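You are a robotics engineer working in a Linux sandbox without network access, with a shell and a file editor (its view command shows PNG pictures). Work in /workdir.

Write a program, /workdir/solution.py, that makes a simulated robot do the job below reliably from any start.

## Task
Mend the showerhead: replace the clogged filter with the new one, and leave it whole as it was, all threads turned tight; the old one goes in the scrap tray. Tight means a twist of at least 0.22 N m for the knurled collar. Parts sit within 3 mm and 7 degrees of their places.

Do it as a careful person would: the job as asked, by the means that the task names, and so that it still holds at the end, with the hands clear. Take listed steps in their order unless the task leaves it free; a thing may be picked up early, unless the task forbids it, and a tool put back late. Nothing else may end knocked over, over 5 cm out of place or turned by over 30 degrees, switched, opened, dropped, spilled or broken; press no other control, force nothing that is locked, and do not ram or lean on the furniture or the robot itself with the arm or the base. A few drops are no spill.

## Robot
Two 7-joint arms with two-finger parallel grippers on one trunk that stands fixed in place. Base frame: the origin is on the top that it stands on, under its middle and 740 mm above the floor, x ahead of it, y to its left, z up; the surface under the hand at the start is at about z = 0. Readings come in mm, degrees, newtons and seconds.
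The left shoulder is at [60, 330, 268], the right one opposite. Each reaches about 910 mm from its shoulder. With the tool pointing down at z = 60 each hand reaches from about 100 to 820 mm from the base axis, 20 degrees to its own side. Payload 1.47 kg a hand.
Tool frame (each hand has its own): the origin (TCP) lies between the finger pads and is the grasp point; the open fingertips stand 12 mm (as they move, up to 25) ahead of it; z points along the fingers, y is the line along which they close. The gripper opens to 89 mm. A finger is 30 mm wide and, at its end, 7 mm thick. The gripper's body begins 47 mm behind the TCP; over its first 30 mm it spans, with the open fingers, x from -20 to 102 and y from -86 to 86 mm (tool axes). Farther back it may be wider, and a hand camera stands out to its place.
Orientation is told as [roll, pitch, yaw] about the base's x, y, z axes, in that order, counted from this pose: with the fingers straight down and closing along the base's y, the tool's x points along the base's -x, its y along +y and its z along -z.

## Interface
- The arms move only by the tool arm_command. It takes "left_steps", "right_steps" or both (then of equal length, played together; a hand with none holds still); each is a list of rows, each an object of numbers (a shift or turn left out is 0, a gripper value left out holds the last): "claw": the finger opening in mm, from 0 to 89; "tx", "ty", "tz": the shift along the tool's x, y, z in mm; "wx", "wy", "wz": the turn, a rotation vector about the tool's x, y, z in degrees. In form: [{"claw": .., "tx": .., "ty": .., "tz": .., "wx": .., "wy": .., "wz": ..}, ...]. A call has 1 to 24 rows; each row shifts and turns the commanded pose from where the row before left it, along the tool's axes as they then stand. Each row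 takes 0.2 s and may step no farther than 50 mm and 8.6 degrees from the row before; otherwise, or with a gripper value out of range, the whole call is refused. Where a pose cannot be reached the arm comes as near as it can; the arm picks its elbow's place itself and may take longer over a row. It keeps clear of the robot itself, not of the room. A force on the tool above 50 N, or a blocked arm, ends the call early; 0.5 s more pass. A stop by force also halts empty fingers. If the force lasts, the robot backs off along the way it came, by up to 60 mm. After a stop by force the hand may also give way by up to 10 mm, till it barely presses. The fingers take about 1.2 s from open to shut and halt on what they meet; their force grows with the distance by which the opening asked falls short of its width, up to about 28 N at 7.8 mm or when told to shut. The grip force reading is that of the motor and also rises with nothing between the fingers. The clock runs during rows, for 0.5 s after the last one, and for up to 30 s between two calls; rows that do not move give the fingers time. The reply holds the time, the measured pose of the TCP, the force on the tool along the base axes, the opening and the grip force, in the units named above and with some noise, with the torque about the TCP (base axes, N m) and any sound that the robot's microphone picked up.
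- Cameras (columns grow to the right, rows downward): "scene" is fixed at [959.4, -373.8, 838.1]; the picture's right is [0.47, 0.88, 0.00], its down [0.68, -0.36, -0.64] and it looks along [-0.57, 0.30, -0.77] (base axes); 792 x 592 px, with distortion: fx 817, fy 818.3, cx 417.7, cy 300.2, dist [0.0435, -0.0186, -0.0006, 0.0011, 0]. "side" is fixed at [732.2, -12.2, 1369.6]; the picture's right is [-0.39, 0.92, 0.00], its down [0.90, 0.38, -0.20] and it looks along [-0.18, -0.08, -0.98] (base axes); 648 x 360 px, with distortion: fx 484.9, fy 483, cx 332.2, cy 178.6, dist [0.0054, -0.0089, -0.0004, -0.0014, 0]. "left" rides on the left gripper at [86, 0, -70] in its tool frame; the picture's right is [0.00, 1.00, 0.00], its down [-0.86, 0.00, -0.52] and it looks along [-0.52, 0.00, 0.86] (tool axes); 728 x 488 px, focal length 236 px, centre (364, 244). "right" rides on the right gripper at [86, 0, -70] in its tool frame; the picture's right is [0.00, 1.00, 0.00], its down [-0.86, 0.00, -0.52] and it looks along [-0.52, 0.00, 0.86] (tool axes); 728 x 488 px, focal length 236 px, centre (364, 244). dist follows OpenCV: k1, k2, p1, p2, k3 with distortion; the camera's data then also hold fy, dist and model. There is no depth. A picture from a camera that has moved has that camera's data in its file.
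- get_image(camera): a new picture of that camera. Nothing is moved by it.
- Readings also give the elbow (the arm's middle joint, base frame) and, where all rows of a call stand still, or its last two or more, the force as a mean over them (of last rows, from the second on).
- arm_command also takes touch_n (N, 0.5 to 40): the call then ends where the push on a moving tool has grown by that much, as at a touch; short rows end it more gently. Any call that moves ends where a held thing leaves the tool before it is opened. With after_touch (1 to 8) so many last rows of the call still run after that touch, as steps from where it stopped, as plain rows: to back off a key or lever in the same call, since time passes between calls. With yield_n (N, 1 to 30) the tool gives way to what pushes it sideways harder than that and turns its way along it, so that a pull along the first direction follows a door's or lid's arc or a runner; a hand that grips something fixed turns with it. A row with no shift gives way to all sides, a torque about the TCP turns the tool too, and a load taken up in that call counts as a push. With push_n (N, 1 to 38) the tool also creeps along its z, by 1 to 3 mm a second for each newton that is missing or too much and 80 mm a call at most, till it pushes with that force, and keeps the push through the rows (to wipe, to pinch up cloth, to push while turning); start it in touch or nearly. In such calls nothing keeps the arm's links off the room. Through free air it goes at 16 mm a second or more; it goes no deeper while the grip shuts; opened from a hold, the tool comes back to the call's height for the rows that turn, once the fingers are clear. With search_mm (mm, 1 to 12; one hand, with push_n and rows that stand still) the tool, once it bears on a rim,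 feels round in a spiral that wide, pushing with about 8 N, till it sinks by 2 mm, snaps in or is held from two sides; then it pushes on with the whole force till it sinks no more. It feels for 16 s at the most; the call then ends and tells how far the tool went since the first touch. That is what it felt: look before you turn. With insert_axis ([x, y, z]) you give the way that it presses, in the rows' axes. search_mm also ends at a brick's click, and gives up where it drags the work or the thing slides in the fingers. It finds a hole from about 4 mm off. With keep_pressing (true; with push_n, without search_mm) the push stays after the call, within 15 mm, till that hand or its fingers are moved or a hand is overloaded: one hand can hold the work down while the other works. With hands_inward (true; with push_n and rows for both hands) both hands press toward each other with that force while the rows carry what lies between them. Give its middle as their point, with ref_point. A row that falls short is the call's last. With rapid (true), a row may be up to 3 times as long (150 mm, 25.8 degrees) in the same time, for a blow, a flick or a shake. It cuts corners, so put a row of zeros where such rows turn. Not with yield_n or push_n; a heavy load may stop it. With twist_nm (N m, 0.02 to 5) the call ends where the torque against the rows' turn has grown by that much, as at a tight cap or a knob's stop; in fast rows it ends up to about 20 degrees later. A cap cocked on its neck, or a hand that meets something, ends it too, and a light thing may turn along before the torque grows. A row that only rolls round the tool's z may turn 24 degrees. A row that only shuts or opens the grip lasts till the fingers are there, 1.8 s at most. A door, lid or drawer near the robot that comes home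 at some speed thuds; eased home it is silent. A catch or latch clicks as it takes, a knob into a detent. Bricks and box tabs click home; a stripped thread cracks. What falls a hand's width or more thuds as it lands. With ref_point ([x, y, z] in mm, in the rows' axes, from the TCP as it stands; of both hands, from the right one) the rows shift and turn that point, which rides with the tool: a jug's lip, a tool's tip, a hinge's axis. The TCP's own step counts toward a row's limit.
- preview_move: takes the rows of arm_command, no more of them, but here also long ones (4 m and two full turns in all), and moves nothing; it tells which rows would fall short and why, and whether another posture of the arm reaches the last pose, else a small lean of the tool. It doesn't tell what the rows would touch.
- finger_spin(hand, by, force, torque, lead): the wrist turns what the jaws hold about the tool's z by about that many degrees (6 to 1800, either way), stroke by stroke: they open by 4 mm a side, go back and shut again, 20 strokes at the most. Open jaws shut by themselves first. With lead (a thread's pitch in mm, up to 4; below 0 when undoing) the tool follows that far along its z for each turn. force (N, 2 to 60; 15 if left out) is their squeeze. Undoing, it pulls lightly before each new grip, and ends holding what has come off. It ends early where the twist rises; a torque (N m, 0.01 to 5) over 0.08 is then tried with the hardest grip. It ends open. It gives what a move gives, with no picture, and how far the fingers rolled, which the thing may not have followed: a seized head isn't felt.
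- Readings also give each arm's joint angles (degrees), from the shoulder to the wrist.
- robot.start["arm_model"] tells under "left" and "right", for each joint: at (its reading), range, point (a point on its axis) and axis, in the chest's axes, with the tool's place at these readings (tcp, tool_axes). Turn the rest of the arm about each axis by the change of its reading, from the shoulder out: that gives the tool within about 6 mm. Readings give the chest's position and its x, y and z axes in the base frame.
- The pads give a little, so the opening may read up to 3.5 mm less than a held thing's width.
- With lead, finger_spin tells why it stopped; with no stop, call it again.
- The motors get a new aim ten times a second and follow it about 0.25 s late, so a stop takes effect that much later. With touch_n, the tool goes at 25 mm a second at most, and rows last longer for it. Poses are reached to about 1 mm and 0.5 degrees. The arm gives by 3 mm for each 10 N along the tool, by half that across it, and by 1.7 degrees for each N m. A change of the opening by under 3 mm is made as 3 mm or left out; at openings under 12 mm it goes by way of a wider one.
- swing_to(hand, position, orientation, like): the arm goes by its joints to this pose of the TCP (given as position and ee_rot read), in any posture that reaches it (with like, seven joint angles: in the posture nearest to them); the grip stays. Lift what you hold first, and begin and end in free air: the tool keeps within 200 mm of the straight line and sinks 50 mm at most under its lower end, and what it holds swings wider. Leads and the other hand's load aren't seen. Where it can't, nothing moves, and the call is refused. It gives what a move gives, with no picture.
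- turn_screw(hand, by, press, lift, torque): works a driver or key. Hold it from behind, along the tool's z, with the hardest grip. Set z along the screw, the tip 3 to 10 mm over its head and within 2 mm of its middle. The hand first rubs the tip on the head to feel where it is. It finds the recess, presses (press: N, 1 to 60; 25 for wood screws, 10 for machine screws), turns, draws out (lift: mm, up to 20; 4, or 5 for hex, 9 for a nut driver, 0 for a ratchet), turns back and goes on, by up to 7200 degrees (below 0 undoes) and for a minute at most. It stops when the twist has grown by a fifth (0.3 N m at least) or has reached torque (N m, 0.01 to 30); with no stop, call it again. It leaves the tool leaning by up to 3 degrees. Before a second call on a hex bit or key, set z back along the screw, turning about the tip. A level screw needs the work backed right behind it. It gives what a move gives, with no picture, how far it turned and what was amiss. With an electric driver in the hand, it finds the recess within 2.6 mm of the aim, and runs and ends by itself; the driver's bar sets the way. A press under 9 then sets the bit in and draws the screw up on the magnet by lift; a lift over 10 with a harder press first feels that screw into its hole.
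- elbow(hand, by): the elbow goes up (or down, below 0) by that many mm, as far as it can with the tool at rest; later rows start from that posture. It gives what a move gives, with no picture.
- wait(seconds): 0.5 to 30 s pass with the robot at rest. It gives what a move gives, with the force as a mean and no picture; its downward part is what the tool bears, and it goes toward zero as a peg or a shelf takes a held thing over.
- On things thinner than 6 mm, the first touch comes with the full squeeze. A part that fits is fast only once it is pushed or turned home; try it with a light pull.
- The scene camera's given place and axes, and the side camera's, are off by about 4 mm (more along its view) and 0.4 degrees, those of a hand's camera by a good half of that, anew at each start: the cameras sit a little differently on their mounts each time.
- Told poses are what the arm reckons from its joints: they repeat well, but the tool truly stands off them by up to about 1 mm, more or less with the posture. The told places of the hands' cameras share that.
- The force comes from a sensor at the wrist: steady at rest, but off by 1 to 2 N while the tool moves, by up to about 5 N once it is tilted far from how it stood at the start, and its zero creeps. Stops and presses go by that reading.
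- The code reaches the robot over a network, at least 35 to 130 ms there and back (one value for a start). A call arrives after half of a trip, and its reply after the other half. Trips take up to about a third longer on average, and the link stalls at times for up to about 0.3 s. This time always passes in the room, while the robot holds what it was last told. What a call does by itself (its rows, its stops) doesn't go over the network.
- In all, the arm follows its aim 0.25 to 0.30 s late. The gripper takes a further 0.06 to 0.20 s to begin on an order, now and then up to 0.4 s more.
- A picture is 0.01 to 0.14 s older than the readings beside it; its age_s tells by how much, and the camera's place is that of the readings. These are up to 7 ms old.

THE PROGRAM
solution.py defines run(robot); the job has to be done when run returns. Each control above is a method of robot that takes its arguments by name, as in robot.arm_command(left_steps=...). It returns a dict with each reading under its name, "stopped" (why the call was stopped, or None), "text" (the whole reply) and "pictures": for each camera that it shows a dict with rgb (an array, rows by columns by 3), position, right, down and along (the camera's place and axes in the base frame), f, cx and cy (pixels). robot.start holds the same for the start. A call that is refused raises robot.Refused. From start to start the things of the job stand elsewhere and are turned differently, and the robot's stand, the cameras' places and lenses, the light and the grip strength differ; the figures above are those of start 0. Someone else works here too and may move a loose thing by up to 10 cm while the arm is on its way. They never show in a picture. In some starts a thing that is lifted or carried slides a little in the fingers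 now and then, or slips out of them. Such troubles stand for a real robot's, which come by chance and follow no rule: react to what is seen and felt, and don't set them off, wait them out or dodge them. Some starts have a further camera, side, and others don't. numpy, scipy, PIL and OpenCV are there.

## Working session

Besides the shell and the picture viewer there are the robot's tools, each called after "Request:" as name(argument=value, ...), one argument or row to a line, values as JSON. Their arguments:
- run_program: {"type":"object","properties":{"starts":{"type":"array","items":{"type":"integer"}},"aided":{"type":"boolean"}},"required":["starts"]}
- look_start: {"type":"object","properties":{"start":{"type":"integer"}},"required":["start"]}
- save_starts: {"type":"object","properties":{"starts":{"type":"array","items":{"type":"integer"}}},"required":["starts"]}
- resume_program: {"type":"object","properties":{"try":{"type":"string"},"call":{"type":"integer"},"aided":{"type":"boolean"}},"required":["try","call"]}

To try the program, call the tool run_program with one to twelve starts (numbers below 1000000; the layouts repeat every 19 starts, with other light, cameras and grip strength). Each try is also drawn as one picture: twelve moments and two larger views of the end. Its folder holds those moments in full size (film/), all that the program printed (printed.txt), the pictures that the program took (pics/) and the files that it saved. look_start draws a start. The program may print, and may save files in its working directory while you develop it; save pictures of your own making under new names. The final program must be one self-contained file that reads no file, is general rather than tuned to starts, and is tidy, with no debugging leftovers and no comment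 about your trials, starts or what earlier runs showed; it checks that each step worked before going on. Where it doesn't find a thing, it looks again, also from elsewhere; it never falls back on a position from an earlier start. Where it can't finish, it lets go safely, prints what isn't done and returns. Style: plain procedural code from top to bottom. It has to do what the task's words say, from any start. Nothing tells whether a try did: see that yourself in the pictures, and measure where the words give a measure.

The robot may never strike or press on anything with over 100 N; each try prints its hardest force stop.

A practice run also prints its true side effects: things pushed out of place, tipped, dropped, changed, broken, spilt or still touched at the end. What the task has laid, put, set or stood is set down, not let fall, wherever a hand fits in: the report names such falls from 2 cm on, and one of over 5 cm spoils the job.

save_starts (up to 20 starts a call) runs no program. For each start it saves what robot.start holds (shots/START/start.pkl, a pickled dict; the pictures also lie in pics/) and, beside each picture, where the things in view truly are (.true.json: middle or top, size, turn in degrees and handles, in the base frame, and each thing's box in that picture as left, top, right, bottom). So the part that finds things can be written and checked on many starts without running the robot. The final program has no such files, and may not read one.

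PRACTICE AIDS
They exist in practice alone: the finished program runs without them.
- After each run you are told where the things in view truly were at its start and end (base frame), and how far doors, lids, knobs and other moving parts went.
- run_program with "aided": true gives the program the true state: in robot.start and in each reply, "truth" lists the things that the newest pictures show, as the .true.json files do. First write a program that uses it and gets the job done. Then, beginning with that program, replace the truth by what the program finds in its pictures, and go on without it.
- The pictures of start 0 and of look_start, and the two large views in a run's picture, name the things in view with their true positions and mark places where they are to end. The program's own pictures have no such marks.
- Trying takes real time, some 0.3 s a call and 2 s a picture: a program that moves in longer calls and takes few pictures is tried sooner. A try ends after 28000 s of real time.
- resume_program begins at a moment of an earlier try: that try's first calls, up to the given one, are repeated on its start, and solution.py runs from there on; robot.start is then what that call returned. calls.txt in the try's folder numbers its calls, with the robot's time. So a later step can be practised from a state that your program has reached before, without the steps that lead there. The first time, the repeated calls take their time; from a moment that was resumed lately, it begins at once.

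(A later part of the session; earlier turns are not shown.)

```bash
cd /workdir; cat tmp/src/60_carry*
```

```text
# ---------------------------------------------------------------- picking up and putting down

def grip_width(name):
    """A part's width between the pads: across its axis, or along it if it is taken by its ends."""
    return SHAPES[name].height if job.parts[name].by_ends else SHAPES[name].width


def opening_for(name):
    return grip_width(name) + 19


def squared_up(name, axis):
    """A part's axis, in the tool's axes, as the shut jaws set it."""
    return unit(axis * ([0, 1, 0] if job.parts[name].by_ends else [1, 0, 1]))


def way_down_costs(hand, poses, name, where, width=None):
    """What speaks against going straight down to each pose with the jaws open for a part."""
    width = width or opening_for(name)
    above = raised(poses, np.maximum(clear_height(poses) - lowest_finger(poses, width), 75))
    costs = np.maximum(pose_costs(hand, poses, width, (name, where)), pose_costs(hand, above, width))
    for pose in job.unreached[hand]:
        alike = np.exp(-(wrapped(poses[:, 5] - pose[5]) / 60) ** 2 - ((poses[:, 4] - pose[4]) / 15) ** 2)
        costs += (np.linalg.norm((poses - pose)[:, :2], axis=1) < 60) * (5 + 15 * alike)
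    whim = job.doubt * (1 + np.cos(np.radians(poses[:, 5] + 7 * poses[:, 4] + 97 * job.doubt)))
    return costs + abs(poses[:, 4]) / 6 + whim


def grasp_poses(name, pitches, yaws):
    """Poses in which the jaws take a part; one that leans or lies decides the yaw."""
    part, width = job.parts[name], grip_width(name)
    if abs(part.axis[2]) < 0.97:
        yaws = yaws + wrapped(2 * (bearing(part.axis) + 90 * part.by_ends - yaws)) / 2
    poses = poses_at(part.centre, pitches, yaws)
    standing = abs(part.axis[2]) > 0.7
    corner = -15 * np.clip(poses[:, 4] / 45, -1, 1) * standing
    anchor = np.c_[corner, 0 * corner, 0 * corner + fingertip(width) - (0 if standing else 9)]
    poses[:, :3] -= (tool_axes(poses) @ anchor[..., None])[..., 0]
    lowest, floor = lowest_finger(poses, width), part.centre[2] - support(name, part.axis)
    poses[:, 2] += np.maximum(part.centre[2] + SHAPES[name].grip if standing else lowest, floor + 1) - lowest
    return poses


def setting_poses(name, centre, axis, floors, pitch, yaws):
    """Poses in which a part, held at (centre, axis) in the tool's axes, just reaches points of a floor."""
    poses = poses_at(np.repeat(floors, len(yaws), axis=0), pitch, np.tile(yaws, len(floors)))
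    axes = tool_axes(poses)
    poses[:, :3] += support(name, axes[0] @ axis) * UP - axes @ centre
    return poses


def upright_pitch(axis):
    """The pitch at which a part whose axis lies so in the tool's axes stands upright."""
    return np.degrees(np.arctan2(axis[0], -axis[2]))


def room_at(places, name):
    """How much free mat there is for a part around each place."""
    taken = (height_map(3, (name,)) > 0) | (job.inside < 40) | (grown(job.mat.astype(np.uint8), 8) == 0)
    return CELL * map_at(cv2.distanceTransform(1 - taken.astype(np.uint8), cv2.DIST_L2, 5), places)


def free_spots(name, next_hand):
    """Free places on the mat near the showerhead that a hand reaches well, and what speaks against each."""
    places = spread(job.head, 360, 24)
    room = room_at(places, name)
    away = np.linalg.norm(places - job.head, axis=1)
    reach = np.linalg.norm((places - SHOULDER[next_hand])[:, :2], axis=1)
    costs = away / 50 + np.clip(75 - room, 0, None) / 6 + np.clip(abs(reach - 460) - 180, 0, None) / 5
    costs[(room < 45) | (away < 115)] = BLOCKED
    for spoiled in job.spoiled:
        costs[np.linalg.norm((places - spoiled)[:, :2], axis=1) < 70] = BLOCKED
    best = np.argsort(costs)[:30]
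    return places[best], costs[best]


def choose_setting(name, hand, centre, axis, goal, yaw):
    """Where and how best to put down a held part: at its goal or, to take it anew, on the table. (cost, where, pose)"""
    upright, yaws = upright_pitch(axis), yaw + np.arange(-180, 180, 20)
    options = []
    if goal == "head" and hand == job.hand and abs(upright) < 32:
        options.append((0, "head", upright, [seat_of(name) - SHAPES[name].height / 2 * UP], [0]))
    if goal == "tray":
        floors = job.tray * [1, 1, 0] + TRAY_FLOOR * UP + np.outer([0, -20, 20], heading(job.tray[2]))
        options += [(min(abs(pitch - upright) / 3, 12), "tray", pitch, floors, [0, 3, 3])
                    for pitch in (upright, 0, -20, -40, 20, 40) if -50 < pitch < 68]
    for tilt, regrasps in ((0, 0), (90, 1), (-90, 1), (180, 2)):
        if -50 < wrapped(upright + tilt) < 68:
            options.append((60 * (regrasps + (goal != "table")), "table", wrapped(upright + tilt), None, None))
    if job.parts[name].by_ends:
        upright, options = 0, [(0, "table", 0, None, None)]
    best = (BLOCKED, None, None)
    for penalty, where, pitch, floors, floor_costs in sorted(options, key=lambda option: option[0]):
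        if penalty >= best[0]:
            break
        if where == "table":
            floors, floor_costs = free_spots(name, OTHER[hand] if goal == "tray" else job.hand)
        poses = setting_poses(name, centre, axis, floors, pitch, yaws)
        poses[:, 2] += np.maximum(floors[0][2] + 0.5 - lowest_finger(poses, grip_width(name)), 0)
        costs = way_down_costs(hand, poses, name, where)
        costs += penalty + np.repeat(floor_costs, len(yaws)) + abs(poses[:, 5] - yaw) / 40
        tilt, middles = wrapped(pitch - upright), np.repeat(floors, len(yaws), axis=0) + 40 * UP
        if where == "table" and 45 < abs(tilt) < 135:
            again = [poses_at(middles, lean, poses[:, 5] + 180 * (lean * tilt < 0)) for lean in (45, -35)]
            costs += np.minimum(*(way_down_costs(hand, grasps, name, where) for grasps in again)).clip(0, 100)
        if costs.min() < best[0]:
            best = costs.min(), where, poses[costs.argmin()]
    return best


def choose_grasp(name, goal, hands):
    """The grasp from which a part best gets on toward its goal: (cost, hand, pose)."""
    part, options = job.parts[name], []
    for hand in hands:
        for pitch in (0, 15, -15, 30, -30, 45, -40, 55):
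            poses = grasp_poses(name, pitch, part.yaw + np.arange(-180, 180, 15))
            costs = way_down_costs(hand, poses, name, part.where) + 2 * (hand != job.hand)
            edge_on = abs(tool_axes(poses) @ unit(job.mount[hand][0] - 15 * UP) @ part.axis) < 0.4
            costs += abs(wrapped(poses[:, 5] - part.yaw)) / 40 + 12 * edge_on * ("filter" not in name)
            costs += 8 * screened(name, hand, raised(poses, 65))
            sides = np.sign(np.round(heading(poses[:, 5]) @ part.axis / 0.4))
            for side in np.unique(sides):
                i = np.argmin(costs + BLOCKED * (sides != side))
                options.append((costs[i], hand, poses[i]))
    best = (BLOCKED, None, None)
    for cost, hand, pose in sorted(options, key=lambda option: option[0]):
        if cost >= best[0]:
            break
        axes = tool_axes(pose)
        cost += choose_setting(name, hand, (part.centre - pose[:3]) @ axes, part.axis @ axes, goal, pose[5])[0]
        if cost < best[0]:
            best = cost, hand, pose
    return best


def confirm(name, hand, reach):
    """Measures a part anew, and raises Trouble if it lies too differently for the grasp that was chosen.

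    After some tries it no longer minds which end is which: that shows for sure once the part stands.
    """
    part = job.parts[name]
    centre, axis = part.centre, part.axis
    sight(name, hand, reach)
    turned = angle_between(part.axis, axis)
    if np.linalg.norm(part.centre - centre) > 15 or turned > 25 and (turned < 155 or job.doubt < 1):
        raise Trouble(f"the {name} lies otherwise than was thought")


def loose_grips(name, opening):
    """Poses of any yaw and pitch in which jaws of this opening just go around a part and get some hold of it."""
    part, points = job.parts[name], body_points(name, job.parts[name].axis)
    yaws, pitches, along = job.dice.uniform((0, -55, -1), (360, 75, 1), (2000, 3)).T
    along *= np.maximum((heading(yaws) @ points.T).max(1) - 10, 0)
    poses = poses_at(part.centre + along[:, None] * heading(yaws), pitches, yaws)
    corner = np.c_[-15 * np.clip(pitches / 45, -1, 1), 0 * yaws, 0 * yaws + fingertip(opening)]
    poses[:, :3] -= (tool_axes(poses) @ corner[..., None])[..., 0]
    poses[:, 2] += part.centre[2] + max(-7, points[:, 2].min() + 1) - lowest_finger(poses, opening)
    return poses[abs(opening - 16 - np.ptp(heading(yaws + 90) @ points.T, axis=1)) < 7]


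def choose_slide(name):
    """How best to slide a part toward more room: (hand, opening, first pose, last pose), or None."""
    part, options = job.parts[name], [(BLOCKED / 2, None)]
    ways = np.vstack([ring(30), ring(60), ring(100)])[:, None] * np.linspace(0, 1, 4)[:, None]
    room = room_at(part.centre + ways, name)
    gains = np.minimum(room[:, -1], 90) - room[0, 0]
    useful = (gains > 5) & (room.min(1) >= min(room[0, 0], SHAPES[name].radius))
    for hand, opening in product(SHOULDER, (48, 60, 72, 84)):
        poses = loose_grips(name, opening)
        if len(poses) and useful.any():
            poses = poses[np.argsort(way_down_costs(hand, poses, name, part.where, opening))[:12]]
            paths = poses[:, None, None] + np.pad(ways[useful], ((0, 0), (0, 0), (0, 3)))
            costs = way_down_costs(hand, paths.reshape(-1, 6), name, part.where, opening).reshape(paths.shape[:-1])
            costs = costs.max(-1) - gains[useful] / 3
            path = paths[np.unravel_index(costs.argmin(), costs.shape)]
            options.append((costs.min(), (hand, opening, path[0], path[-1])))
    return min(options, key=lambda option: option[0])[1]


def pull_out(name):
    """Slides a part that cannot be taken where it lies out into the open. False if that does not work."""
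    part, shape, slide = job.parts[name], SHAPES[name], choose_slide(name)
    if slide is None:
        return False
    hand, opening, pose, end = slide
    set_jaws(hand, opening)
    travel(hand, raised(pose, max(clear_height(pose) - lowest_finger(pose, opening), 40)), pose)
    if move(hand, pose, step=5, touch_n=5):
        move(hand, raised(job.aim[hand], 1))
    gripped = set_jaws(hand, 0) > min(shape.width, shape.height) - 6
    if gripped:
        move(hand, raised(job.aim[hand], 3), raised(end, 3), end, step=5, touch_n=10)
        part.centre = part.centre + (job.aim[hand] - pose)[:3]
    set_jaws(hand, opening)
    rise(hand)
    if gripped:
        inspect(name, 0.3)
    return gripped


def pick(name, goal):
    """Takes a part: looks at it from above, goes down around it, looks again, shuts the jaws and lifts it.

    A part that lies where the hand has no room across it is taken by its ends, only to be laid somewhere else.
    """
    part = job.parts[name]
    part.by_ends = False
    _, hand, pose = choose_grasp(name, goal, [job.hand] if part.where == "head" else SHOULDER)
    if hand is None and abs(part.axis[2]) < 0.4:
        part.by_ends = True
        _, hand, pose = choose_grasp(name, goal, SHOULDER)
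    opening = opening_for(name)
    if hand is None:
        map_table([look(camera) for camera in job.cameras])
        map_obstacles()
        part.fell = False
        if part.misses and part.where != "head" and pull_out(name):
            raise Trouble(f"the {name} lay too cramped to be taken")
        lose(name, "cannot be taken where it seems to be")
    set_jaws(hand, opening)
    travel(hand, raised(pose, max(clear_height(pose) - lowest_finger(pose, opening), 40)), pose)
    confirm(name, hand, 24)
    for _ in range(3):
        pose = grasp_poses(name, pose[4], pose[5:])[0]
        if job.aim[hand][2] > pose[2] + 20:
            move(hand, raised(pose, job.aim[hand][2] - pose[2]))
        if move(hand, pose, step=5, touch_n=5):
            if job.aim[hand][2] > pose[2] + 3:
                raise Trouble(f"the fingers met something on the way to the {name}")
            move(hand, raised(job.aim[hand], 1))
        if part.where != "head":
            confirm(name, hand, 8)
        if np.linalg.norm((grasp_poses(name, pose[4], pose[5:])[0] - tool_pose(hand))[:2]) < 2.5:
            break
    else:
        raise Trouble(f"the {name} does not stay between the jaws")
    pose = tool_pose(hand)
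    centre, axis = (part.centre - pose[:3]) @ tool_axes(pose), part.axis @ tool_axes(pose)
    width = set_jaws(hand, 0)
    if not -4 < width - grip_width(name) < 7:
        set_jaws(hand, opening)
        lose(name, "was not between the jaws")
    part.where, part.hand, part.width, part.yaw = "hand", hand, width, pose[5]
    part.centre, part.axis = centre * [1, 0, 1], squared_up(name, axis)
    rise(hand)


def let_go(name, where):
    """Opens the jaws, looks whether the part has stayed, and takes the hand up."""
    part = job.parts[name]
    leave(name, where)
    part.yaw = job.aim[part.hand][5]
    set_jaws(part.hand, opening_for(name))
    sight(name, part.hand, 24)
    rise(part.hand)


def hover(name, pose, offsets=((0, 0),)):
    """Takes a held part to a clear height over a pose, at the first of some offsets (ahead, up) that has room."""
    part = job.parts[name]
    bottom = pose[2] + (tool_axes(pose) @ part.centre)[2] - support(name, tool_axes(pose) @ part.axis)
    above = raised(pose, clear_height(pose) - min(bottom, lowest_finger(pose, part.width)))
    poses = np.array([above + np.r_[ahead * heading(pose[5]) + up * UP, 0, 0, 0] for ahead, up in offsets])
    travel(part.hand, poses[np.argmin(pose_costs(part.hand, poses, part.width) + 3 * np.arange(len(poses)))], pose)


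def set_down(name, where, pose):
    """Lowers a held part onto the table or into the tray until it touches, if the place is as it was thought to be."""
    part = job.parts[name]
    hand, centre, axis = part.hand, part.centre, part.axis
    floor = (pose[:3] + tool_axes(pose) @ centre) * [1, 1, 0] + (where == "tray") * TRAY_FLOOR * UP
    hover(name, pose)
    view = close_look(hand, name)
    check_grip(name, view)
    if where == "tray":
        tray = find_tray([view] + [look(camera) for camera in job.cameras if camera not in SHOULDER], job.tray, 144)
        if tray is not None and np.linalg.norm((tray - job.tray)[:2]) > 12:
            job.tray = tray
            raise Trouble("the scrap tray has been moved")
    else:
        hide_things(view, None)
        pixels, seen = in_sight(view, spread(floor, 32, 4))
        if ((sample(colour_map(view, "mat"), pixels) < 0.15) & seen).mean() > 0.15:
            job.spoiled.append(floor)
            raise Trouble("something lies on the place")
    if np.linalg.norm(part.centre - centre) > 4 or angle_between(part.axis, axis) > 5:
        raise Trouble(f"the {name} has slid in the fingers")
    move(hand, raised(pose, 25), step=20)
    move(hand, raised(pose, -10), step=2.5, touch_n=4)
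    if job.aim[hand][2] > pose[2] + 12:
        job.spoiled.append(floor)
        raise Trouble(f"the {name} met something on the way down")
    let_go(name, where)


def insert(name, pose):
    """Lowers a held part into the showerhead, centred on the part below it, until it is felt to be on its seat."""
    part, hand, shape = job.parts[name], job.hand, SHAPES[name]
    below, seat = (None, *STACK)[STACK.index(name)], seat_of(name)[2]
    for shift in np.outer([0, 0, 2, -2], heading(pose[5])):
        hover(name, pose, ((45, 0), (25, 30), (0, 70)))
        if not check_grip(name, close_look(hand, name)):
            break
        if abs(upright_pitch(part.axis) - pose[4]) > 8:
            raise Trouble(f"the {name} has turned in the fingers")
        if below:
            sight(below, hand, 0)
            if not has_arrived(below, "head"):
                raise Trouble(f"the {below} does not sit in its place")
        mouth = job.parts[below].centre if below else job.head
        floors = [place * [1, 1, 0] + shift + (z - shape.height / 2) * UP
                  for place, z in ((mouth, shape.entry + 5), (job.head, seat - 4))]
        above, home = setting_poses(name, part.centre, part.axis, floors, upright_pitch(part.axis), pose[5:])
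        move(hand, raised(above, max(job.aim[hand][2] - above[2], 0)), above, step=10)
        move(hand, raised(above, -12), home, step=2, touch_n=5)
        if part_pose(name)[0][2] < seat + 2.5:
            return let_go(name, "head")
        rise(hand)
    bring(name, "table")
    raise Trouble(f"the {name} did not go in")


def has_arrived(name, goal):
    """Whether a part is at its goal. One that fell into the tray is still to be set down there, if a hand fits in."""
    part = job.parts[name]
    if part.where == goal == "head":
        return np.linalg.norm(part.centre - seat_of(name)) < 3.5 and angle_between(part.axis, UP) < 7
    return part.where == goal and not (goal == "tray" and part.fell)


def bring(name, goal):
    """Gets a part to the "table", the "tray" or the "head", by way of the table if it must be taken anew."""
    part = job.parts[name]
    for other in set(map(held_by, SHOULDER)) - {None, name}:
        bring(other, "table")
    for _ in range(5):
        if part.where == "lost":
            search(name)
        if has_arrived(name, goal):
            return
        if name == "collar" and part.where == "head" and part.centre[2] < THREAD_START + 9:
            unscrew()
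        elif part.where != "hand":
            pick(name, goal)
        _, where, pose = choose_setting(name, part.hand, part.centre, part.axis, goal, part.yaw)
        if where is None:
            raise Trouble(f"there is no room to put down the {name}")
        if where == "head":
            insert(name, pose)
        else:
            set_down(name, where, pose)
    raise Trouble(f"the {name} does not get to the {goal}")
```

```bash
cd /workdir; cat tmp/src/70_job*
```

```text
# ---------------------------------------------------------------- the collar's thread

def turning_pose(yaw, lower=0.0):
    shape = SHAPES["collar"]
    return poses_at(job.head + (job.collar_height + shape.grip + fingertip(shape.width) - lower) * UP, 0, yaw)[0]


def choose_hand():
    """Picks the hand that works at the showerhead, and the yaws between which it has room to turn the collar."""
    yaws, options = np.arange(0, 360, 10), []
    for hand in SHOULDER:
        job.hand = hand
        poses = np.array([turning_pose(yaw) for yaw in yaws])
        above = np.maximum(*(pose_costs(hand, raised(poses, z), 76, ("head",)) for z in (27, 65)))
        costs = np.maximum(pose_costs(hand, poses, STROKE_OPENING, ("head",)), above)
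        errands = sum(min(choose_grasp(name, goal, hands)[0], 80)
                      for name, goal, hands in (("old filter", "tray", [hand]), ("new filter", "head", SHOULDER)))
        cramped = job.wall is not None and job.wall[3] - SHOULDER[hand] @ job.wall[:3] < 200
        costs += abs(wrapped(yaws - bearing(SHOULDER[hand] - job.head))) / 200 + 2 * cramped
        for stroke, penalty in ((120, 0), (90, 4), (60, 10), (40, 20)):
            for i, yaw in enumerate(yaws):
                window = np.roll(costs, -i)[:stroke // 10 + 1]
                options.append((window.max() + window.mean() + penalty + errands / 5, hand, yaw, stroke, above))
    cost, job.hand, yaw, stroke, above = min(options, key=lambda option: option[0])
    if cost >= BLOCKED:
        look_toward(job.hand, job.head)
        look_around()
        map_obstacles()
        raise Trouble("neither hand has room to turn the collar")
    job.yaws = np.array([yaw, yaw + stroke], float)
    job.view_yaws = [end + way * 10 * np.cumprod(above[(int(end) // 10 + way * np.arange(1, 7)) % 36] < 2.5).sum()
                     for end, way in zip(job.yaws, (-1, 1))]
    for part in job.parts.values():
        part.yaw = job.yaws.mean()


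def reach_collar(yaw):
    pose = turning_pose(yaw)
    set_jaws(job.hand, STROKE_OPENING)
    travel(job.hand, raised(pose, 55), pose)
    if move(job.hand, pose, step=5, touch_n=6):
        raise Trouble("the fingers met something on the way to the collar")


def grip_collar(yaw):
    """Opens the jaws around the collar, turns them to a yaw and shuts them. Gives the twist read while open."""
    move(job.hand, turning_pose(yaw), claw=STROKE_OPENING)
    rest = job.reading[job.hand + "_torque"][2]
    if abs(set_jaws(job.hand, 0) - SHAPES["collar"].width) > 4:
        lose("collar", "was not between the jaws")
    return rest


def unscrew():
    """Undoes the collar stroke by stroke until a light pull lifts it, and keeps it in the hand."""
    (low, high), hand, collar = job.yaws, job.hand, job.parts["collar"]
    rise_per_stroke = THREAD_PITCH * (high - low) / 360
    reach_collar(low)
    for _ in range(int(2600 / (high - low))):
        grip_collar(low)
        job.collar_height = min(job.collar_height + rise_per_stroke, THREAD_START)
        move(hand, turning_pose(high))
        if job.collar_height > THREAD_START - 1 and not move(hand, turning_pose(high, -10), step=2, touch_n=5):
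            shape = SHAPES["collar"]
            collar.where, collar.hand, collar.width, collar.yaw, collar.by_ends = "hand", hand, shape.width, high, False
            collar.centre, collar.axis = (fingertip(shape.width) + shape.grip) * UP, -UP
            job.collar_height = THREAD_START
            return rise(hand)
    raise Trouble("the collar does not come off")


def screw_on():
    """Turns the collar down until the twist rises, then tightens it in small steps, reading the twist after each."""
    (low, high), hand = job.yaws, job.hand
    reach_collar(high)
    for _ in range(int(1900 / (high - low))):
        grip_collar(high)
        end = turning_pose(low, 1 + THREAD_PITCH * (high - low) / 360)
        stopped = move(hand, turning_pose(high, 1), end, twist_nm=0.28)
        descent = THREAD_PITCH * wrapped(high - job.aim[hand][5]) / 360
        job.collar_height = max(job.collar_height - descent, SHAPES["collar"].seat)
        job.parts["collar"].centre = seat_of("collar")
        if stopped:
            break
    rest, twists = grip_collar(high), [0, 0]
    for yaw in np.arange(high - 3, low, -3):
        move(hand, turning_pose(yaw))
        twists.append(abs(job.reading[hand + "_torque"][2] - rest))
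        if min(twists[-2:]) > TIGHT:
            break
    set_jaws(hand, STROKE_OPENING)
    rise(hand)
    return sorted(twists)[-2]


def collar_is_down():
    """Whether the collar has made all the turns of its thread, or else is seen where it sat at first."""
    seat = SHAPES["collar"].seat
    places = job.head + np.outer(np.arange(seat - 3, THREAD_START + 3, 0.5), UP)
    score, centre, _ = best_fit(close_look(job.hand, "collar"), "collar", [(places, UP)], (0.5, 0.5, 3, 1, 1, 1))
    return job.collar_height < seat + 1 or score > 0.35 and centre[2] < seat + 2


def put_together():
    """Puts the parts in from the bottom up and tightens the collar. Those above a part that is amiss go aside first."""
    for i, name in enumerate(STACK):
        if not has_arrived(name, "head"):
            for upper in STACK[:i:-1]:
                if job.parts[upper].where == "head":
                    bring(upper, "table")
            bring(name, "head")
    twist = screw_on()
    if twist < 0.3 or not collar_is_down():
        unscrew()
        raise Trouble("the collar did not get tight on its seat")
    print(f"The collar is tightened with {twist:.2f} N m.")


# ---------------------------------------------------------------- the job

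def discard():
    """Gets the clogged filter into the tray. If it is lost on the way and does not show, that is put off."""
    part = job.parts["old filter"]
    try:
        bring("old filter", "tray")
    except GiveUp:
        if part.where != "lost":
            raise
        part.searches = 0


def check_tray():
    """Makes sure that the clogged filter is in the scrap tray, which may have been moved since."""
    tray = find_tray(look_around(), job.tray, 144)
    if job.parts["old filter"].where == "tray" and tray is not None and np.linalg.norm((tray - job.tray)[:2]) > 25:
        job.tray = tray
        lose("old filter", "may have been moved with the scrap tray")
    bring("old filter", "tray")


def begin(robot, start):
    vars(job).clear()
    job.robot, job.reading, job.dice, job.doubt = robot, dict(start), np.random.default_rng(0), 0
    job.hand = job.head = job.tray = job.leaflet = job.wall = None
    job.collar_height = SHAPES["collar"].seat
    job.parts = {name: SimpleNamespace(where="head", centre=None, axis=UP, yaw=0, by_ends=False, fell=False, misses=[],
                                       searches=0) for name in SHAPES}
    job.parts["new filter"].where = "lost"
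    job.cells, job.mat, job.spoiled = cell_centres(), np.zeros((CELLS, CELLS), bool), []
    job.cameras, job.aim, job.mount, job.unreached = list(start["pictures"]), {}, {}, {"left": [], "right": []}
    for hand in SHOULDER:
        pose, picture = tool_pose(hand), start["pictures"][hand]
        axes = np.array([picture["right"], picture["down"], picture["along"]])
        job.mount[hand] = (picture["position"] - pose[:3]) @ tool_axes(pose), axes @ tool_axes(pose)
        job.aim[hand] = pose


def get_clear():
    """Opens empty jaws that are shut on something, and takes both hands up from the parts."""
    for hand in SHOULDER:
        if not held_by(hand) and job.reading[hand + "_finger_force"] > 8 and job.reading[hand + "_width"] > 4:
            set_jaws(hand, min(job.reading[hand + "_width"] + 12, 89))
        if job.head is not None:
            rise(hand)


def persist(tries, step, *arguments):
    """Does a step, and after any trouble gets clear and does it again, each time less bound to its first choices."""
    for attempt in range(tries):
        job.doubt = attempt / 2
        try:
            if attempt:
                get_clear()
            return step(*arguments)
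        except Trouble as trouble:
            print(f"Trouble: {trouble}.")
            reason = trouble
    raise GiveUp(reason)


def withdraw():
    """Sets down what a hand still holds, and takes both hands high up."""
    for hand in SHOULDER:
        name = held_by(hand)
        try:
            if name:
                persist(3, bring, name, "table")
        except GiveUp:
            if held_by(hand):
                leave(name, "lost")
                move(hand, raised(job.aim[hand], -job.aim[hand][2]), step=5, touch_n=4)
                set_jaws(hand, opening_for(name))
    persist(3, get_clear)
    for hand in SHOULDER:
        if job.aim[hand][2] < 280:
            look_toward(hand, job.head)


def run(robot):
    begin(robot, robot.start)
    steps = [("finding the showerhead and the tray", 1, survey, robot.start),
             ("finding the new filter", 3, search, "new filter"),
             ("choosing a hand", 4, choose_hand),
             ("measuring the showerhead", 3, calibrate),
             ("taking the collar off", 15, bring, "collar", "table"),
             ("taking the spray face off", 15, bring, "face", "table"),
             ("taking the diffuser disc off", 15, bring, "disc", "table"),
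             ("taking the clogged filter out", 15, discard),
             ("putting the showerhead together with the new filter", 30, put_together),
             ("getting the clogged filter into the scrap tray", 10, check_tray)]
    try:
        while steps:
            persist(*steps[0][1:])
            steps.pop(0)
    except Exception as reason:
        print(f"Stopped: {reason}. Not done: {'; '.join(step[0] for step in steps)}.")
    try:
        withdraw()
    except Exception as reason:
        print(f"The hands are not clear: {reason}.")
    if not steps:
        print("The new filter is in, the showerhead is whole and tight, and the clogged filter is in the scrap tray.")
```

```bash
cd /workdir; cat tmp/s.sh tmp/w.sh; tmp/s.sh 054_start128 | cut -c1-220 | head -120
```

```text
#!/bin/bash
# slips and troubles only
for d in "$@"; do echo "#### $d"; grep -E "Trouble|TEST|LOSE|Stopped|Traceback|Error|END|not clear|spot|stopped|hardest" /workdir/runs/$d/log.txt | grep -v "Trouble: the .* \(slipped\|is not where\|was not between\|cannot be taken\)" | awk '!/hardest/ || !seen[$0]++' | awk '/^TEST/{print; skip=1; next} skip&&/slipped/{skip=0; next} {skip=0; print}' | sed 's/\.0\([],]\)/\1/g; s/, /,/g; s/^ *//; s/ p[0-9]* t[0-9]*\]/]/; s/is not where it was expected/absent/; s/out of the fingers//; s/ yaw .*//; s/ w 0.0//' | cut -c1-130; done
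#!/bin/bash
# w.sh run fromcall tocall
awk -v a=$2 -v b=$3 '{ if (match($0,/\[c[0-9]+/)) c=substr($0,RSTART+2,RLENGTH-2)+0; if (c>=a && c<=b) print }' /workdir/runs/$1/log.txt | grep -v "stops so far" | sed 's/ off \[.*\] j / j /; s/ goal .* w / w /; s/\.0\([],]\)/\1/g; s/, /,/g; s/^ *//' | cut -c1-${4:-170}
#### 054_start128
spot [c18] new filter 0.57 ([271,123,30],[0,0,1])
TEST SLIP [c79] collar [174,49,169] pitch 0
TEST SLIP [c145] disc [174,170,17] pitch 0
LOSE [c153] disc absent [0.13,0.26] [174.6,49.5,101.5] TRUE [174,170,5] tilt 0
spot [c157] disc 0.39 ([173,172,4.5],[0,0,1])
TEST SLIP [c180] old filter [172,-133,89] pitch 0
spot [c186] old filter 0.29 ([174,-93,21.5],[0.38,-0.92,0])
spot [c196] old filter 0.26 ([205,21,17.5],[-0,-1,0])
spot [c204] old filter 0.22 ([188,159,30],[0,0,1])
spot [c212] old filter 0.25 ([188,159,30],[0,0,1])
Trouble: the old filter lies otherwise than was thought.
Trouble: the old filter lies otherwise than was thought.
Trouble: the old filter lies otherwise than was thought.
Trouble: the old filter lies otherwise than was thought.
Trouble: the old filter lies otherwise than was thought.
Trouble: the right hand finds no way to [ 162.  174.  103.    0.    0. -186.].
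LOSE [c283] old filter was not between the jaws [] [159.5,172,29.3] TRUE [169,-88,21] tilt 91
spot [c298] old filter 0.21 ([167,-93,21.5],[0,1,0])
TEST SLIP [c314] disc [173,170,42] pitch 15
spot [c326] old filter 0.25 ([158,14,27.5],[-1,0,0])
spot PULL [c338] old filter [154.4,26.8,27.5] [1,0.01,0.02]
Trouble: the left arm was held up: stopped in row 22 (left hand): the force on the tool passed its limit at 50 N (the readings are
spot PULL [c349] old filter [154.4,26.8,27.5] [1,0.01,0.02]
spot PULLED [c357] False [154.4,26.8,27.5] [1,0.01,0.02] TRUE [169,-88,21] tilt 91
LOSE [c357] old filter cannot be taken where it seems to be [] [154.4,26.8,27.5] TRUE [169,-88,21] tilt 91
spot [c366] old filter 0.26 ([199,83,27.5],[-0.92,0.38,0])
LOSE [c374] old filter absent [0.26,0.39] [199,83,27.5] TRUE [169,-88,21] tilt 91
spot [c382] old filter 0.33 ([174,-93,21.5],[0.38,-0.92,0])
LOSE [c427] disc absent [0.1,0.15] [174.6,49.5,101.5] TRUE [175,173,5] tilt 0
spot [c431] disc 0.62 ([175,172,4.5],[0,0,1])
END [c562] cpu 301
```

```bash
cd /workdir; cat tmp/debug_tail.py tmp/slip_tail.py tmp/resume_tail.py tmp/mk_resume.py
```

```text
# ================================================================ development logging only
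import time as _time, builtins as _bi
_LOG = []
def print(*a):
    _LOG.append(" ".join(map(str, a)))
    if str(a[0]).startswith(("Stopped", "The ", "END")): _bi.print(*a)
_NAMES = {"collar": "knurled collar", "face": "spray face", "disc": "diffuser disc", "old filter": "clogged filter", "new filter": "new filter"}
_D = SimpleNamespace(truth=[], pics=0, calls=0, score=0, t=0)
def _true(name):
    for t in _D.truth:
        if t["name"] == _NAMES[name]: return t
def _tt(name):
    t = _true(name)
    return "" if t is None else f"TRUE {t['centre']} tilt {t['tilt']} yaw {t['yaw']}"
def _f(v, n=1): return np.round(np.asarray(v, float), n).tolist()
class _Robot:
    def __init__(self, robot): self._r = robot; self.start = robot.start; self.Refused = robot.Refused
    def __getattr__(self, name):
        def call(**k):
            r = getattr(self._r, name)(**k); _D.calls += 1; _D.t = r.get("t", _D.t)
            if name == "get_image": _D.pics += 1; _D.truth = r.get("truth", [])
            if name == "preview_move" and "every row" not in r["text"]: print("      preview:", r["text"][:300].replace("\n", " "))
            ex = {k: v for k, v in r.items() if not k.startswith(("left_", "right_", "chest", "text", "truth", "pictures", "stopped", "t")) and "allow" not in k and "stops so far" not in k}
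            if ex and name not in ("preview_move", "elbow") and "as much as was asked" not in str(ex): print("      extra:", name, str(ex)[:300])
            return r
        return call
def _wrap(fn, before=None, after=None):
    old = globals()[fn]
    def new(*a, **k):
        if before: before(*a, **k)
        r = old(*a, **k)
        if after: after(r, *a, **k)
        return r
    new.__name__ = fn; globals()[fn] = new
def _tag(): return f"[c{_D.calls} p{_D.pics} t{_D.t:.0f}]"
def _bf(r, *a, **k): _D.scores = getattr(_D, "scores", []) + [round(float(r[0]), 2)]
_wrap("best_fit", after=_bf)
def _sc():
    s, _D.scores = getattr(_D, "scores", []), []
    return s
def _s0(*a, **k): _sc()
def _sight(r, name, hand, reach, least=0):
    p = job.parts[name]; print("   sight", _tag(), name, hand, _sc(), p.where, _f(p.centre), _f(p.axis, 2), _tt(name))
_wrap("sight", _s0, _sight)
_wrap("lose", lambda name, why: print("   LOSE", _tag(), name, why, _sc(), _f(job.parts[name].centre), _tt(name)))
def _cg0(name, view): _sc(); _D.prev = job.parts[name].centre.copy(), job.parts[name].axis.copy()
def _cg(r, name, view):
    p = job.parts[name]; print("   grip ", _tag(), name, _sc(), "in hand", _f(p.centre), round(upright_pitch(p.axis), 1), "change", _f(p.centre - _D.prev[0]), "->", _f(part_pose(name)[0]), _tt(name))
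_wrap("check_grip", _cg0, _cg)
_wrap("persist", lambda n, step, *a: print("==", _tag(), step.__name__, [x for x in a if isinstance(x, str)], "cpu", round(_time.process_time())))
_wrap("travel", after=lambda r, hand, goal, then=None: print("   travel", _tag(), hand, _f(goal, 0), "off", _f(tool_pose(hand) - job.aim[hand]), "j", _f(job.reading[hand + "_joint angles"], 0), "elb", round(np.linalg.norm(job.reading[hand + "_elbow"] - arm_model(hand, job.aim[hand][None])[0][0, 0, :3]))))
_wrap("make_way", after=lambda r, hand, path: print("   make_way", hand, _f(job.aim[hand], 0), "j", _f(job.reading[hand + "_joint angles"], 0), "elb", job.reading[hand + "_elbow"]))
_wrap("choose_hand", after=lambda r: print("   hand", job.hand, job.yaws, _f(job.view_yaws)))
_wrap("survey", after=lambda r, s: print("   head", _f(job.head), "tray", _f(job.tray), "leaflet", None if job.leaflet is None else _f(job.leaflet), job.cameras))
_wrap("calibrate", _s0, lambda r: print("   head", _f(job.head), "error", _f(job.mount[job.hand][0], 2), _sc(), _tt("face")))
_wrap("spot_part", after=lambda r, name, v, near: print("   spot", _tag(), name, round(float(r[0]), 2), r[1] is not None and (_f(r[1]), _f(r[2], 2))))
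def _mv(r, hand, *c, **k):
    if k.get("touch_n") or (k.get("twist_nm") and r):
        n = held_by(hand)
        print("      move", _tag(), r, _f(tool_pose(hand)), "goal", _f(c[-1]), "F", job.reading[hand + "_wrist_force"], "T", job.reading[hand + "_torque"], "w", job.reading[hand + "_width"], _f(part_pose(n)[0]) if n else "")
_wrap("move", after=_mv)
import pickle as _pickle, copy as _copy
_D.cases = []
def _case(r, hand, subject):
    state = {k: _copy.deepcopy(getattr(job, k, None)) for k in ("parts", "head", "tray", "leaflet", "mount", "aim", "collar_height", "hand")}
    state["reading"] = {k: v for k, v in job.reading.items() if k.startswith(("left_", "right_"))}
    _D.cases.append(dict(pic=_D.pics, hand=hand, subject=subject, state=state, truth=_D.truth))
_wrap("close_look", after=_case)
_wrap("collar_is_down", _s0, lambda r: print("   down", r, _sc(), job.collar_height, _D.last[1].round(1), _tt("collar"), _tt("face")))
_wrap("best_fit", after=lambda r, *a, **k: setattr(_D, "last", r))
_wrap("grip_collar", after=lambda r, yaw: print("      stroke", _tag(), _f(tool_pose(job.hand)), "aim", _f(job.aim[job.hand][:3]), "F", job.reading[job.hand + "_wrist_force"], "w", job.reading[job.hand + "_width"]) if getattr(_D, "strokes", 0) else 0)
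_run = run
def run(robot):
    try:
        _run(_Robot(robot))
    finally:
        print("END", _tag(), "cpu", round(_time.process_time()))
        _pickle.dump(_D.cases, open("cases.pkl", "wb"))
        open("log.txt", "w").write("\n".join(_LOG) + "\n")
_wrap("find_tray", after=lambda r, *a, **k: print("   tray", _tag(), None if r is None else _f(r), "was", None if job.tray is None else _f(job.tray), [t.get("top") for t in _D.truth if t["name"] == "scrap tray"]))
import traceback as _tb
_persist0 = persist
def persist(*a):
    try: return _persist0(*a)
    except (GiveUp, Trouble): raise
    except Exception:
        print("Traceback", _tb.format_exc()); raise
def _fo(hand, route):
    name = held_by(hand); w = job.reading[hand + "_width"]; pose = job.aim[hand]
    low = lowest_finger(pose, w); load = None
    if name:
        c, a = part_pose(name); low = min(low, c[2] - support(name, a)); load = job.parts[name].centre + body_points(name, job.parts[name].axis)
    if job.head is None: return
    costs = pose_costs(hand, between(route, 10, 5), w, load=load)
    if low < clear_height(pose) - 5 or costs.max() >= 5:
        print("   ROUTE not clear?", _tag(), hand, name, "low", round(float(low)), "blocked", int((costs >= BLOCKED).sum()), "max", _f(costs[costs < BLOCKED].max(initial=0)), [_f(p, 0) for p in route])
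_wrap("follow", _fo)
_wrap("pull_out", lambda n: print("   spot PULL", _tag(), n, _f(job.parts[n].centre), _f(job.parts[n].axis, 2)), lambda r, n: print("   spot PULLED", _tag(), r, _f(job.parts[n].centre), _f(job.parts[n].axis, 2), _tt(n)))
def _dump(n):
    _D.dumps = getattr(_D, "dumps", 0) + 1
    if _D.dumps <= 3: _pickle.dump({k: v for k, v in vars(job).items() if k != "robot"}, open(f"pull{_D.dumps}.pkl", "wb"))
_wrap("choose_slide", _dump)


# ================================================================ practice only: let held parts slip at random moments
_rng = np.random.default_rng(int(_time.time()))
_D.slips, SLIPS, CHANCE = 0, 4, 0.13
_call0 = call
def call(control, **k):
    if _D.calls > 800 and not getattr(_D, "cut", 0):
        _D.cut = 1; raise GiveUp("too many calls")
    for hand in SHOULDER:
        name, rows = held_by(hand), k.get(hand + "_steps")
        if control == "arm_command" and name and rows and len(rows) > 1 and "claw" not in rows[0] and _D.slips < SLIPS and _rng.random() < CHANCE:
            n = int(_rng.integers(1, len(rows) + 1))
            z = part_pose(name)[0][2] - sum(r.get("tz", 0) for r in rows[:n])
            rest = SHAPES[name].seat + 6 * (name == "collar") if np.linalg.norm((part_pose(name)[0] - job.head)[:2]) < 20 else SHAPES[name].height / 2
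            if z > rest + 10 or not k.get("touch_n") and abs(job.aim[hand][4]) > 5:
                _D.slips += 1
                rows = [dict(r) for r in rows[:n]]; rows[-1]["claw"] = job.parts[name].width + 8
                _call0(control, **{**k, hand + "_steps": rows})
                reply = _call0(control, **{hand + "_steps": [{"claw": 0.0}]})
                print("TEST SLIP", _tag(), name, _f(part_pose(name)[0], 0), "pitch", round(tool_pose(hand)[4]), "w", job.reading[hand + "_width"])
                return {**reply, "stopped": "the held thing left the tool"}
    return _call0(control, **k)

import base64 as _b, zlib as _z
def _run(robot):
    start = dict(robot.wait(seconds=0.5)); start["pictures"] = {}
    for cam in ("scene", "left", "right", "side"):
        try: start["pictures"][cam] = robot.get_image(camera=cam)["pictures"][cam]
        except robot.Refused: pass
    begin(robot, start)
    vars(job).update(_pickle.loads(_z.decompress(_b.b64decode("eJxrYJl6ho0BDGqnaPSwFiQWlRRPATHZkvNzchKLpvSwllQWpBZP6eEPzswtyEn1S8xNLS5ITE6dMnmKZhBYKWt5RmpR6pQelozUxJQpQJ2peSUgvlheaW5BpV58cn5Rql5uaU5JZmJRUWLllB6e+KLU5Py84pKi0uQSoDk9rGCVU3rY81IgSiZP8WZoneLMmDSlfUrQFA1vRm/m1ikZ/D2sKSDXgLQwpVlM6eyAyDL3MNpM8fPz8/oPBGDCm6FkSlKns0Rd4bvvVbI5DjvUDu88vP6IPdinB4IdpgCle1gSKzKLp2TwZQiCLMsQRrZKGqjZYP7xnoO33O2DHioV/0vntH9qJFP4//97e7Bm5srE8ikZPD1sxcmJoHCaPCVDAtVRGTKYTnLmALugIc1hShtQVQ97UmV8al5K8ZTOHpa01JwcIM2Wm1lcDAzw2Ck9HMWpiUXJGUCONwMwdBPzgKHLkpOaVgIMsfLMlJKMKe4OvpDYKwV6Jw0UKxlskFjJ4MzgyuDG7bmyJG7NwxY5DhXib1peR8y158gqP3dOOAIcMhkKuPWt0NjX9eloyX7px/zFf3cV7X+zT13qPDRQMtQzNDN0oH5kiIP4McOwM8OoM8M4dkqGqTdDhlmGeYaFu4MbwtkpmcXJRDvbT//vdBuHHIdNZuU35ZNf7+9N0/8lkRxJ0NnrtX7oRawy2P9314T3204n7b+T3pL5i3RnO8GdzZWfk6KQlplTklqE5PgelhJQ8sXngzkMOv+13SIclGZv9zznlHzAfU+Iwc3PDgR9kNC5Mvx1Z+H+P9+c1s6xKNt/afWKl2fRfGAMAs3Z+HzgiPBBXmo5pg/wB3/dkbBCUYMch3fMNzr/HH20f9mj5g9KzUEEHR9TlueSeSvA/vYjlTc1Ocn7v624+u8HmuONQI4vDsPneIczIHC2NKkU6EzcjsSW6YEAbFkSbn2QrBnqAKYdUg9A+N6QwoI9JzUxLSe1BE95AVZf1ADRf8AIQrsUQvSz5uaX5pWAw9gctxEzmm7eue0Z6lC49H/Bw4mv7Jfoty9+XRB4AOx0TF3ezG1gfR7Hd+3oZfvgth/i0Q/2us4yrx+Zae035FgjE5Xyej+E77Vfla1xqnP3AziNpg4cH23A0qUoMz0Dn1dT0oCgDRhUs2YCwUt7E1DcBRN2Z6JRqIHWymA0d0rZKzh+TD4T+3r/n5UfL/kmBexvenR8xu5pD+A0zP1QdVB3lvbwQmqp+IxUsIO9/UEppVQPADZCnps="))))
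    for q in job.parts.values(): vars(q).setdefault("fell", False)
    job.yaws = np.array([60, 180], float)
    look_around(); map_obstacles()
    globals()["put_together"]=lambda: None; p=job.parts["old filter"]; p.where,p.centre,p.axis,p.misses,p.searches,p.fell="lost",np.array([120,-100,150.]),UP,[np.array([120,-100,150.])],0,True
    try: persist(12, discard); persist(12, put_together); persist(10, check_tray)
    except GiveUp as e: print("Stopped", e)
    withdraw()
# usage: mk_resume.py RUN PIC yaw0 yaw1 'python statements'
import sys,pickle,base64,zlib
run,pic=sys.argv[1],int(sys.argv[2])
c=[c for c in pickle.load(open(f'runs/{run}/cases.pkl','rb')) if c['pic']==pic][0]
st={k:v for k,v in c['state'].items() if k not in('reading','aim')}
b=base64.b64encode(zlib.compress(pickle.dumps(st))).decode()
open('tmp/resume_tail.py','w').write(f'''
import base64 as _b, zlib as _z
def _run(robot):
    start = dict(robot.wait(seconds=0.5)); start["pictures"] = {{}}
    for cam in ("scene", "left", "right", "side"):
        try: start["pictures"][cam] = robot.get_image(camera=cam)["pictures"][cam]
        except robot.Refused: pass
    begin(robot, start)
    vars(job).update(_pickle.loads(_z.decompress(_b.b64decode("{b}"))))
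    for q in job.parts.values(): vars(q).setdefault("fell", False)
    job.yaws = np.array([{sys.argv[3]}, {sys.argv[4]}], float)
    look_around(); map_obstacles()
    {sys.argv[5] if len(sys.argv)>5 else 'pass'}
    try: persist(12, discard); persist(12, put_together); persist(10, check_tray)
    except GiveUp as e: print("Stopped", e)
    withdraw()
''')
```

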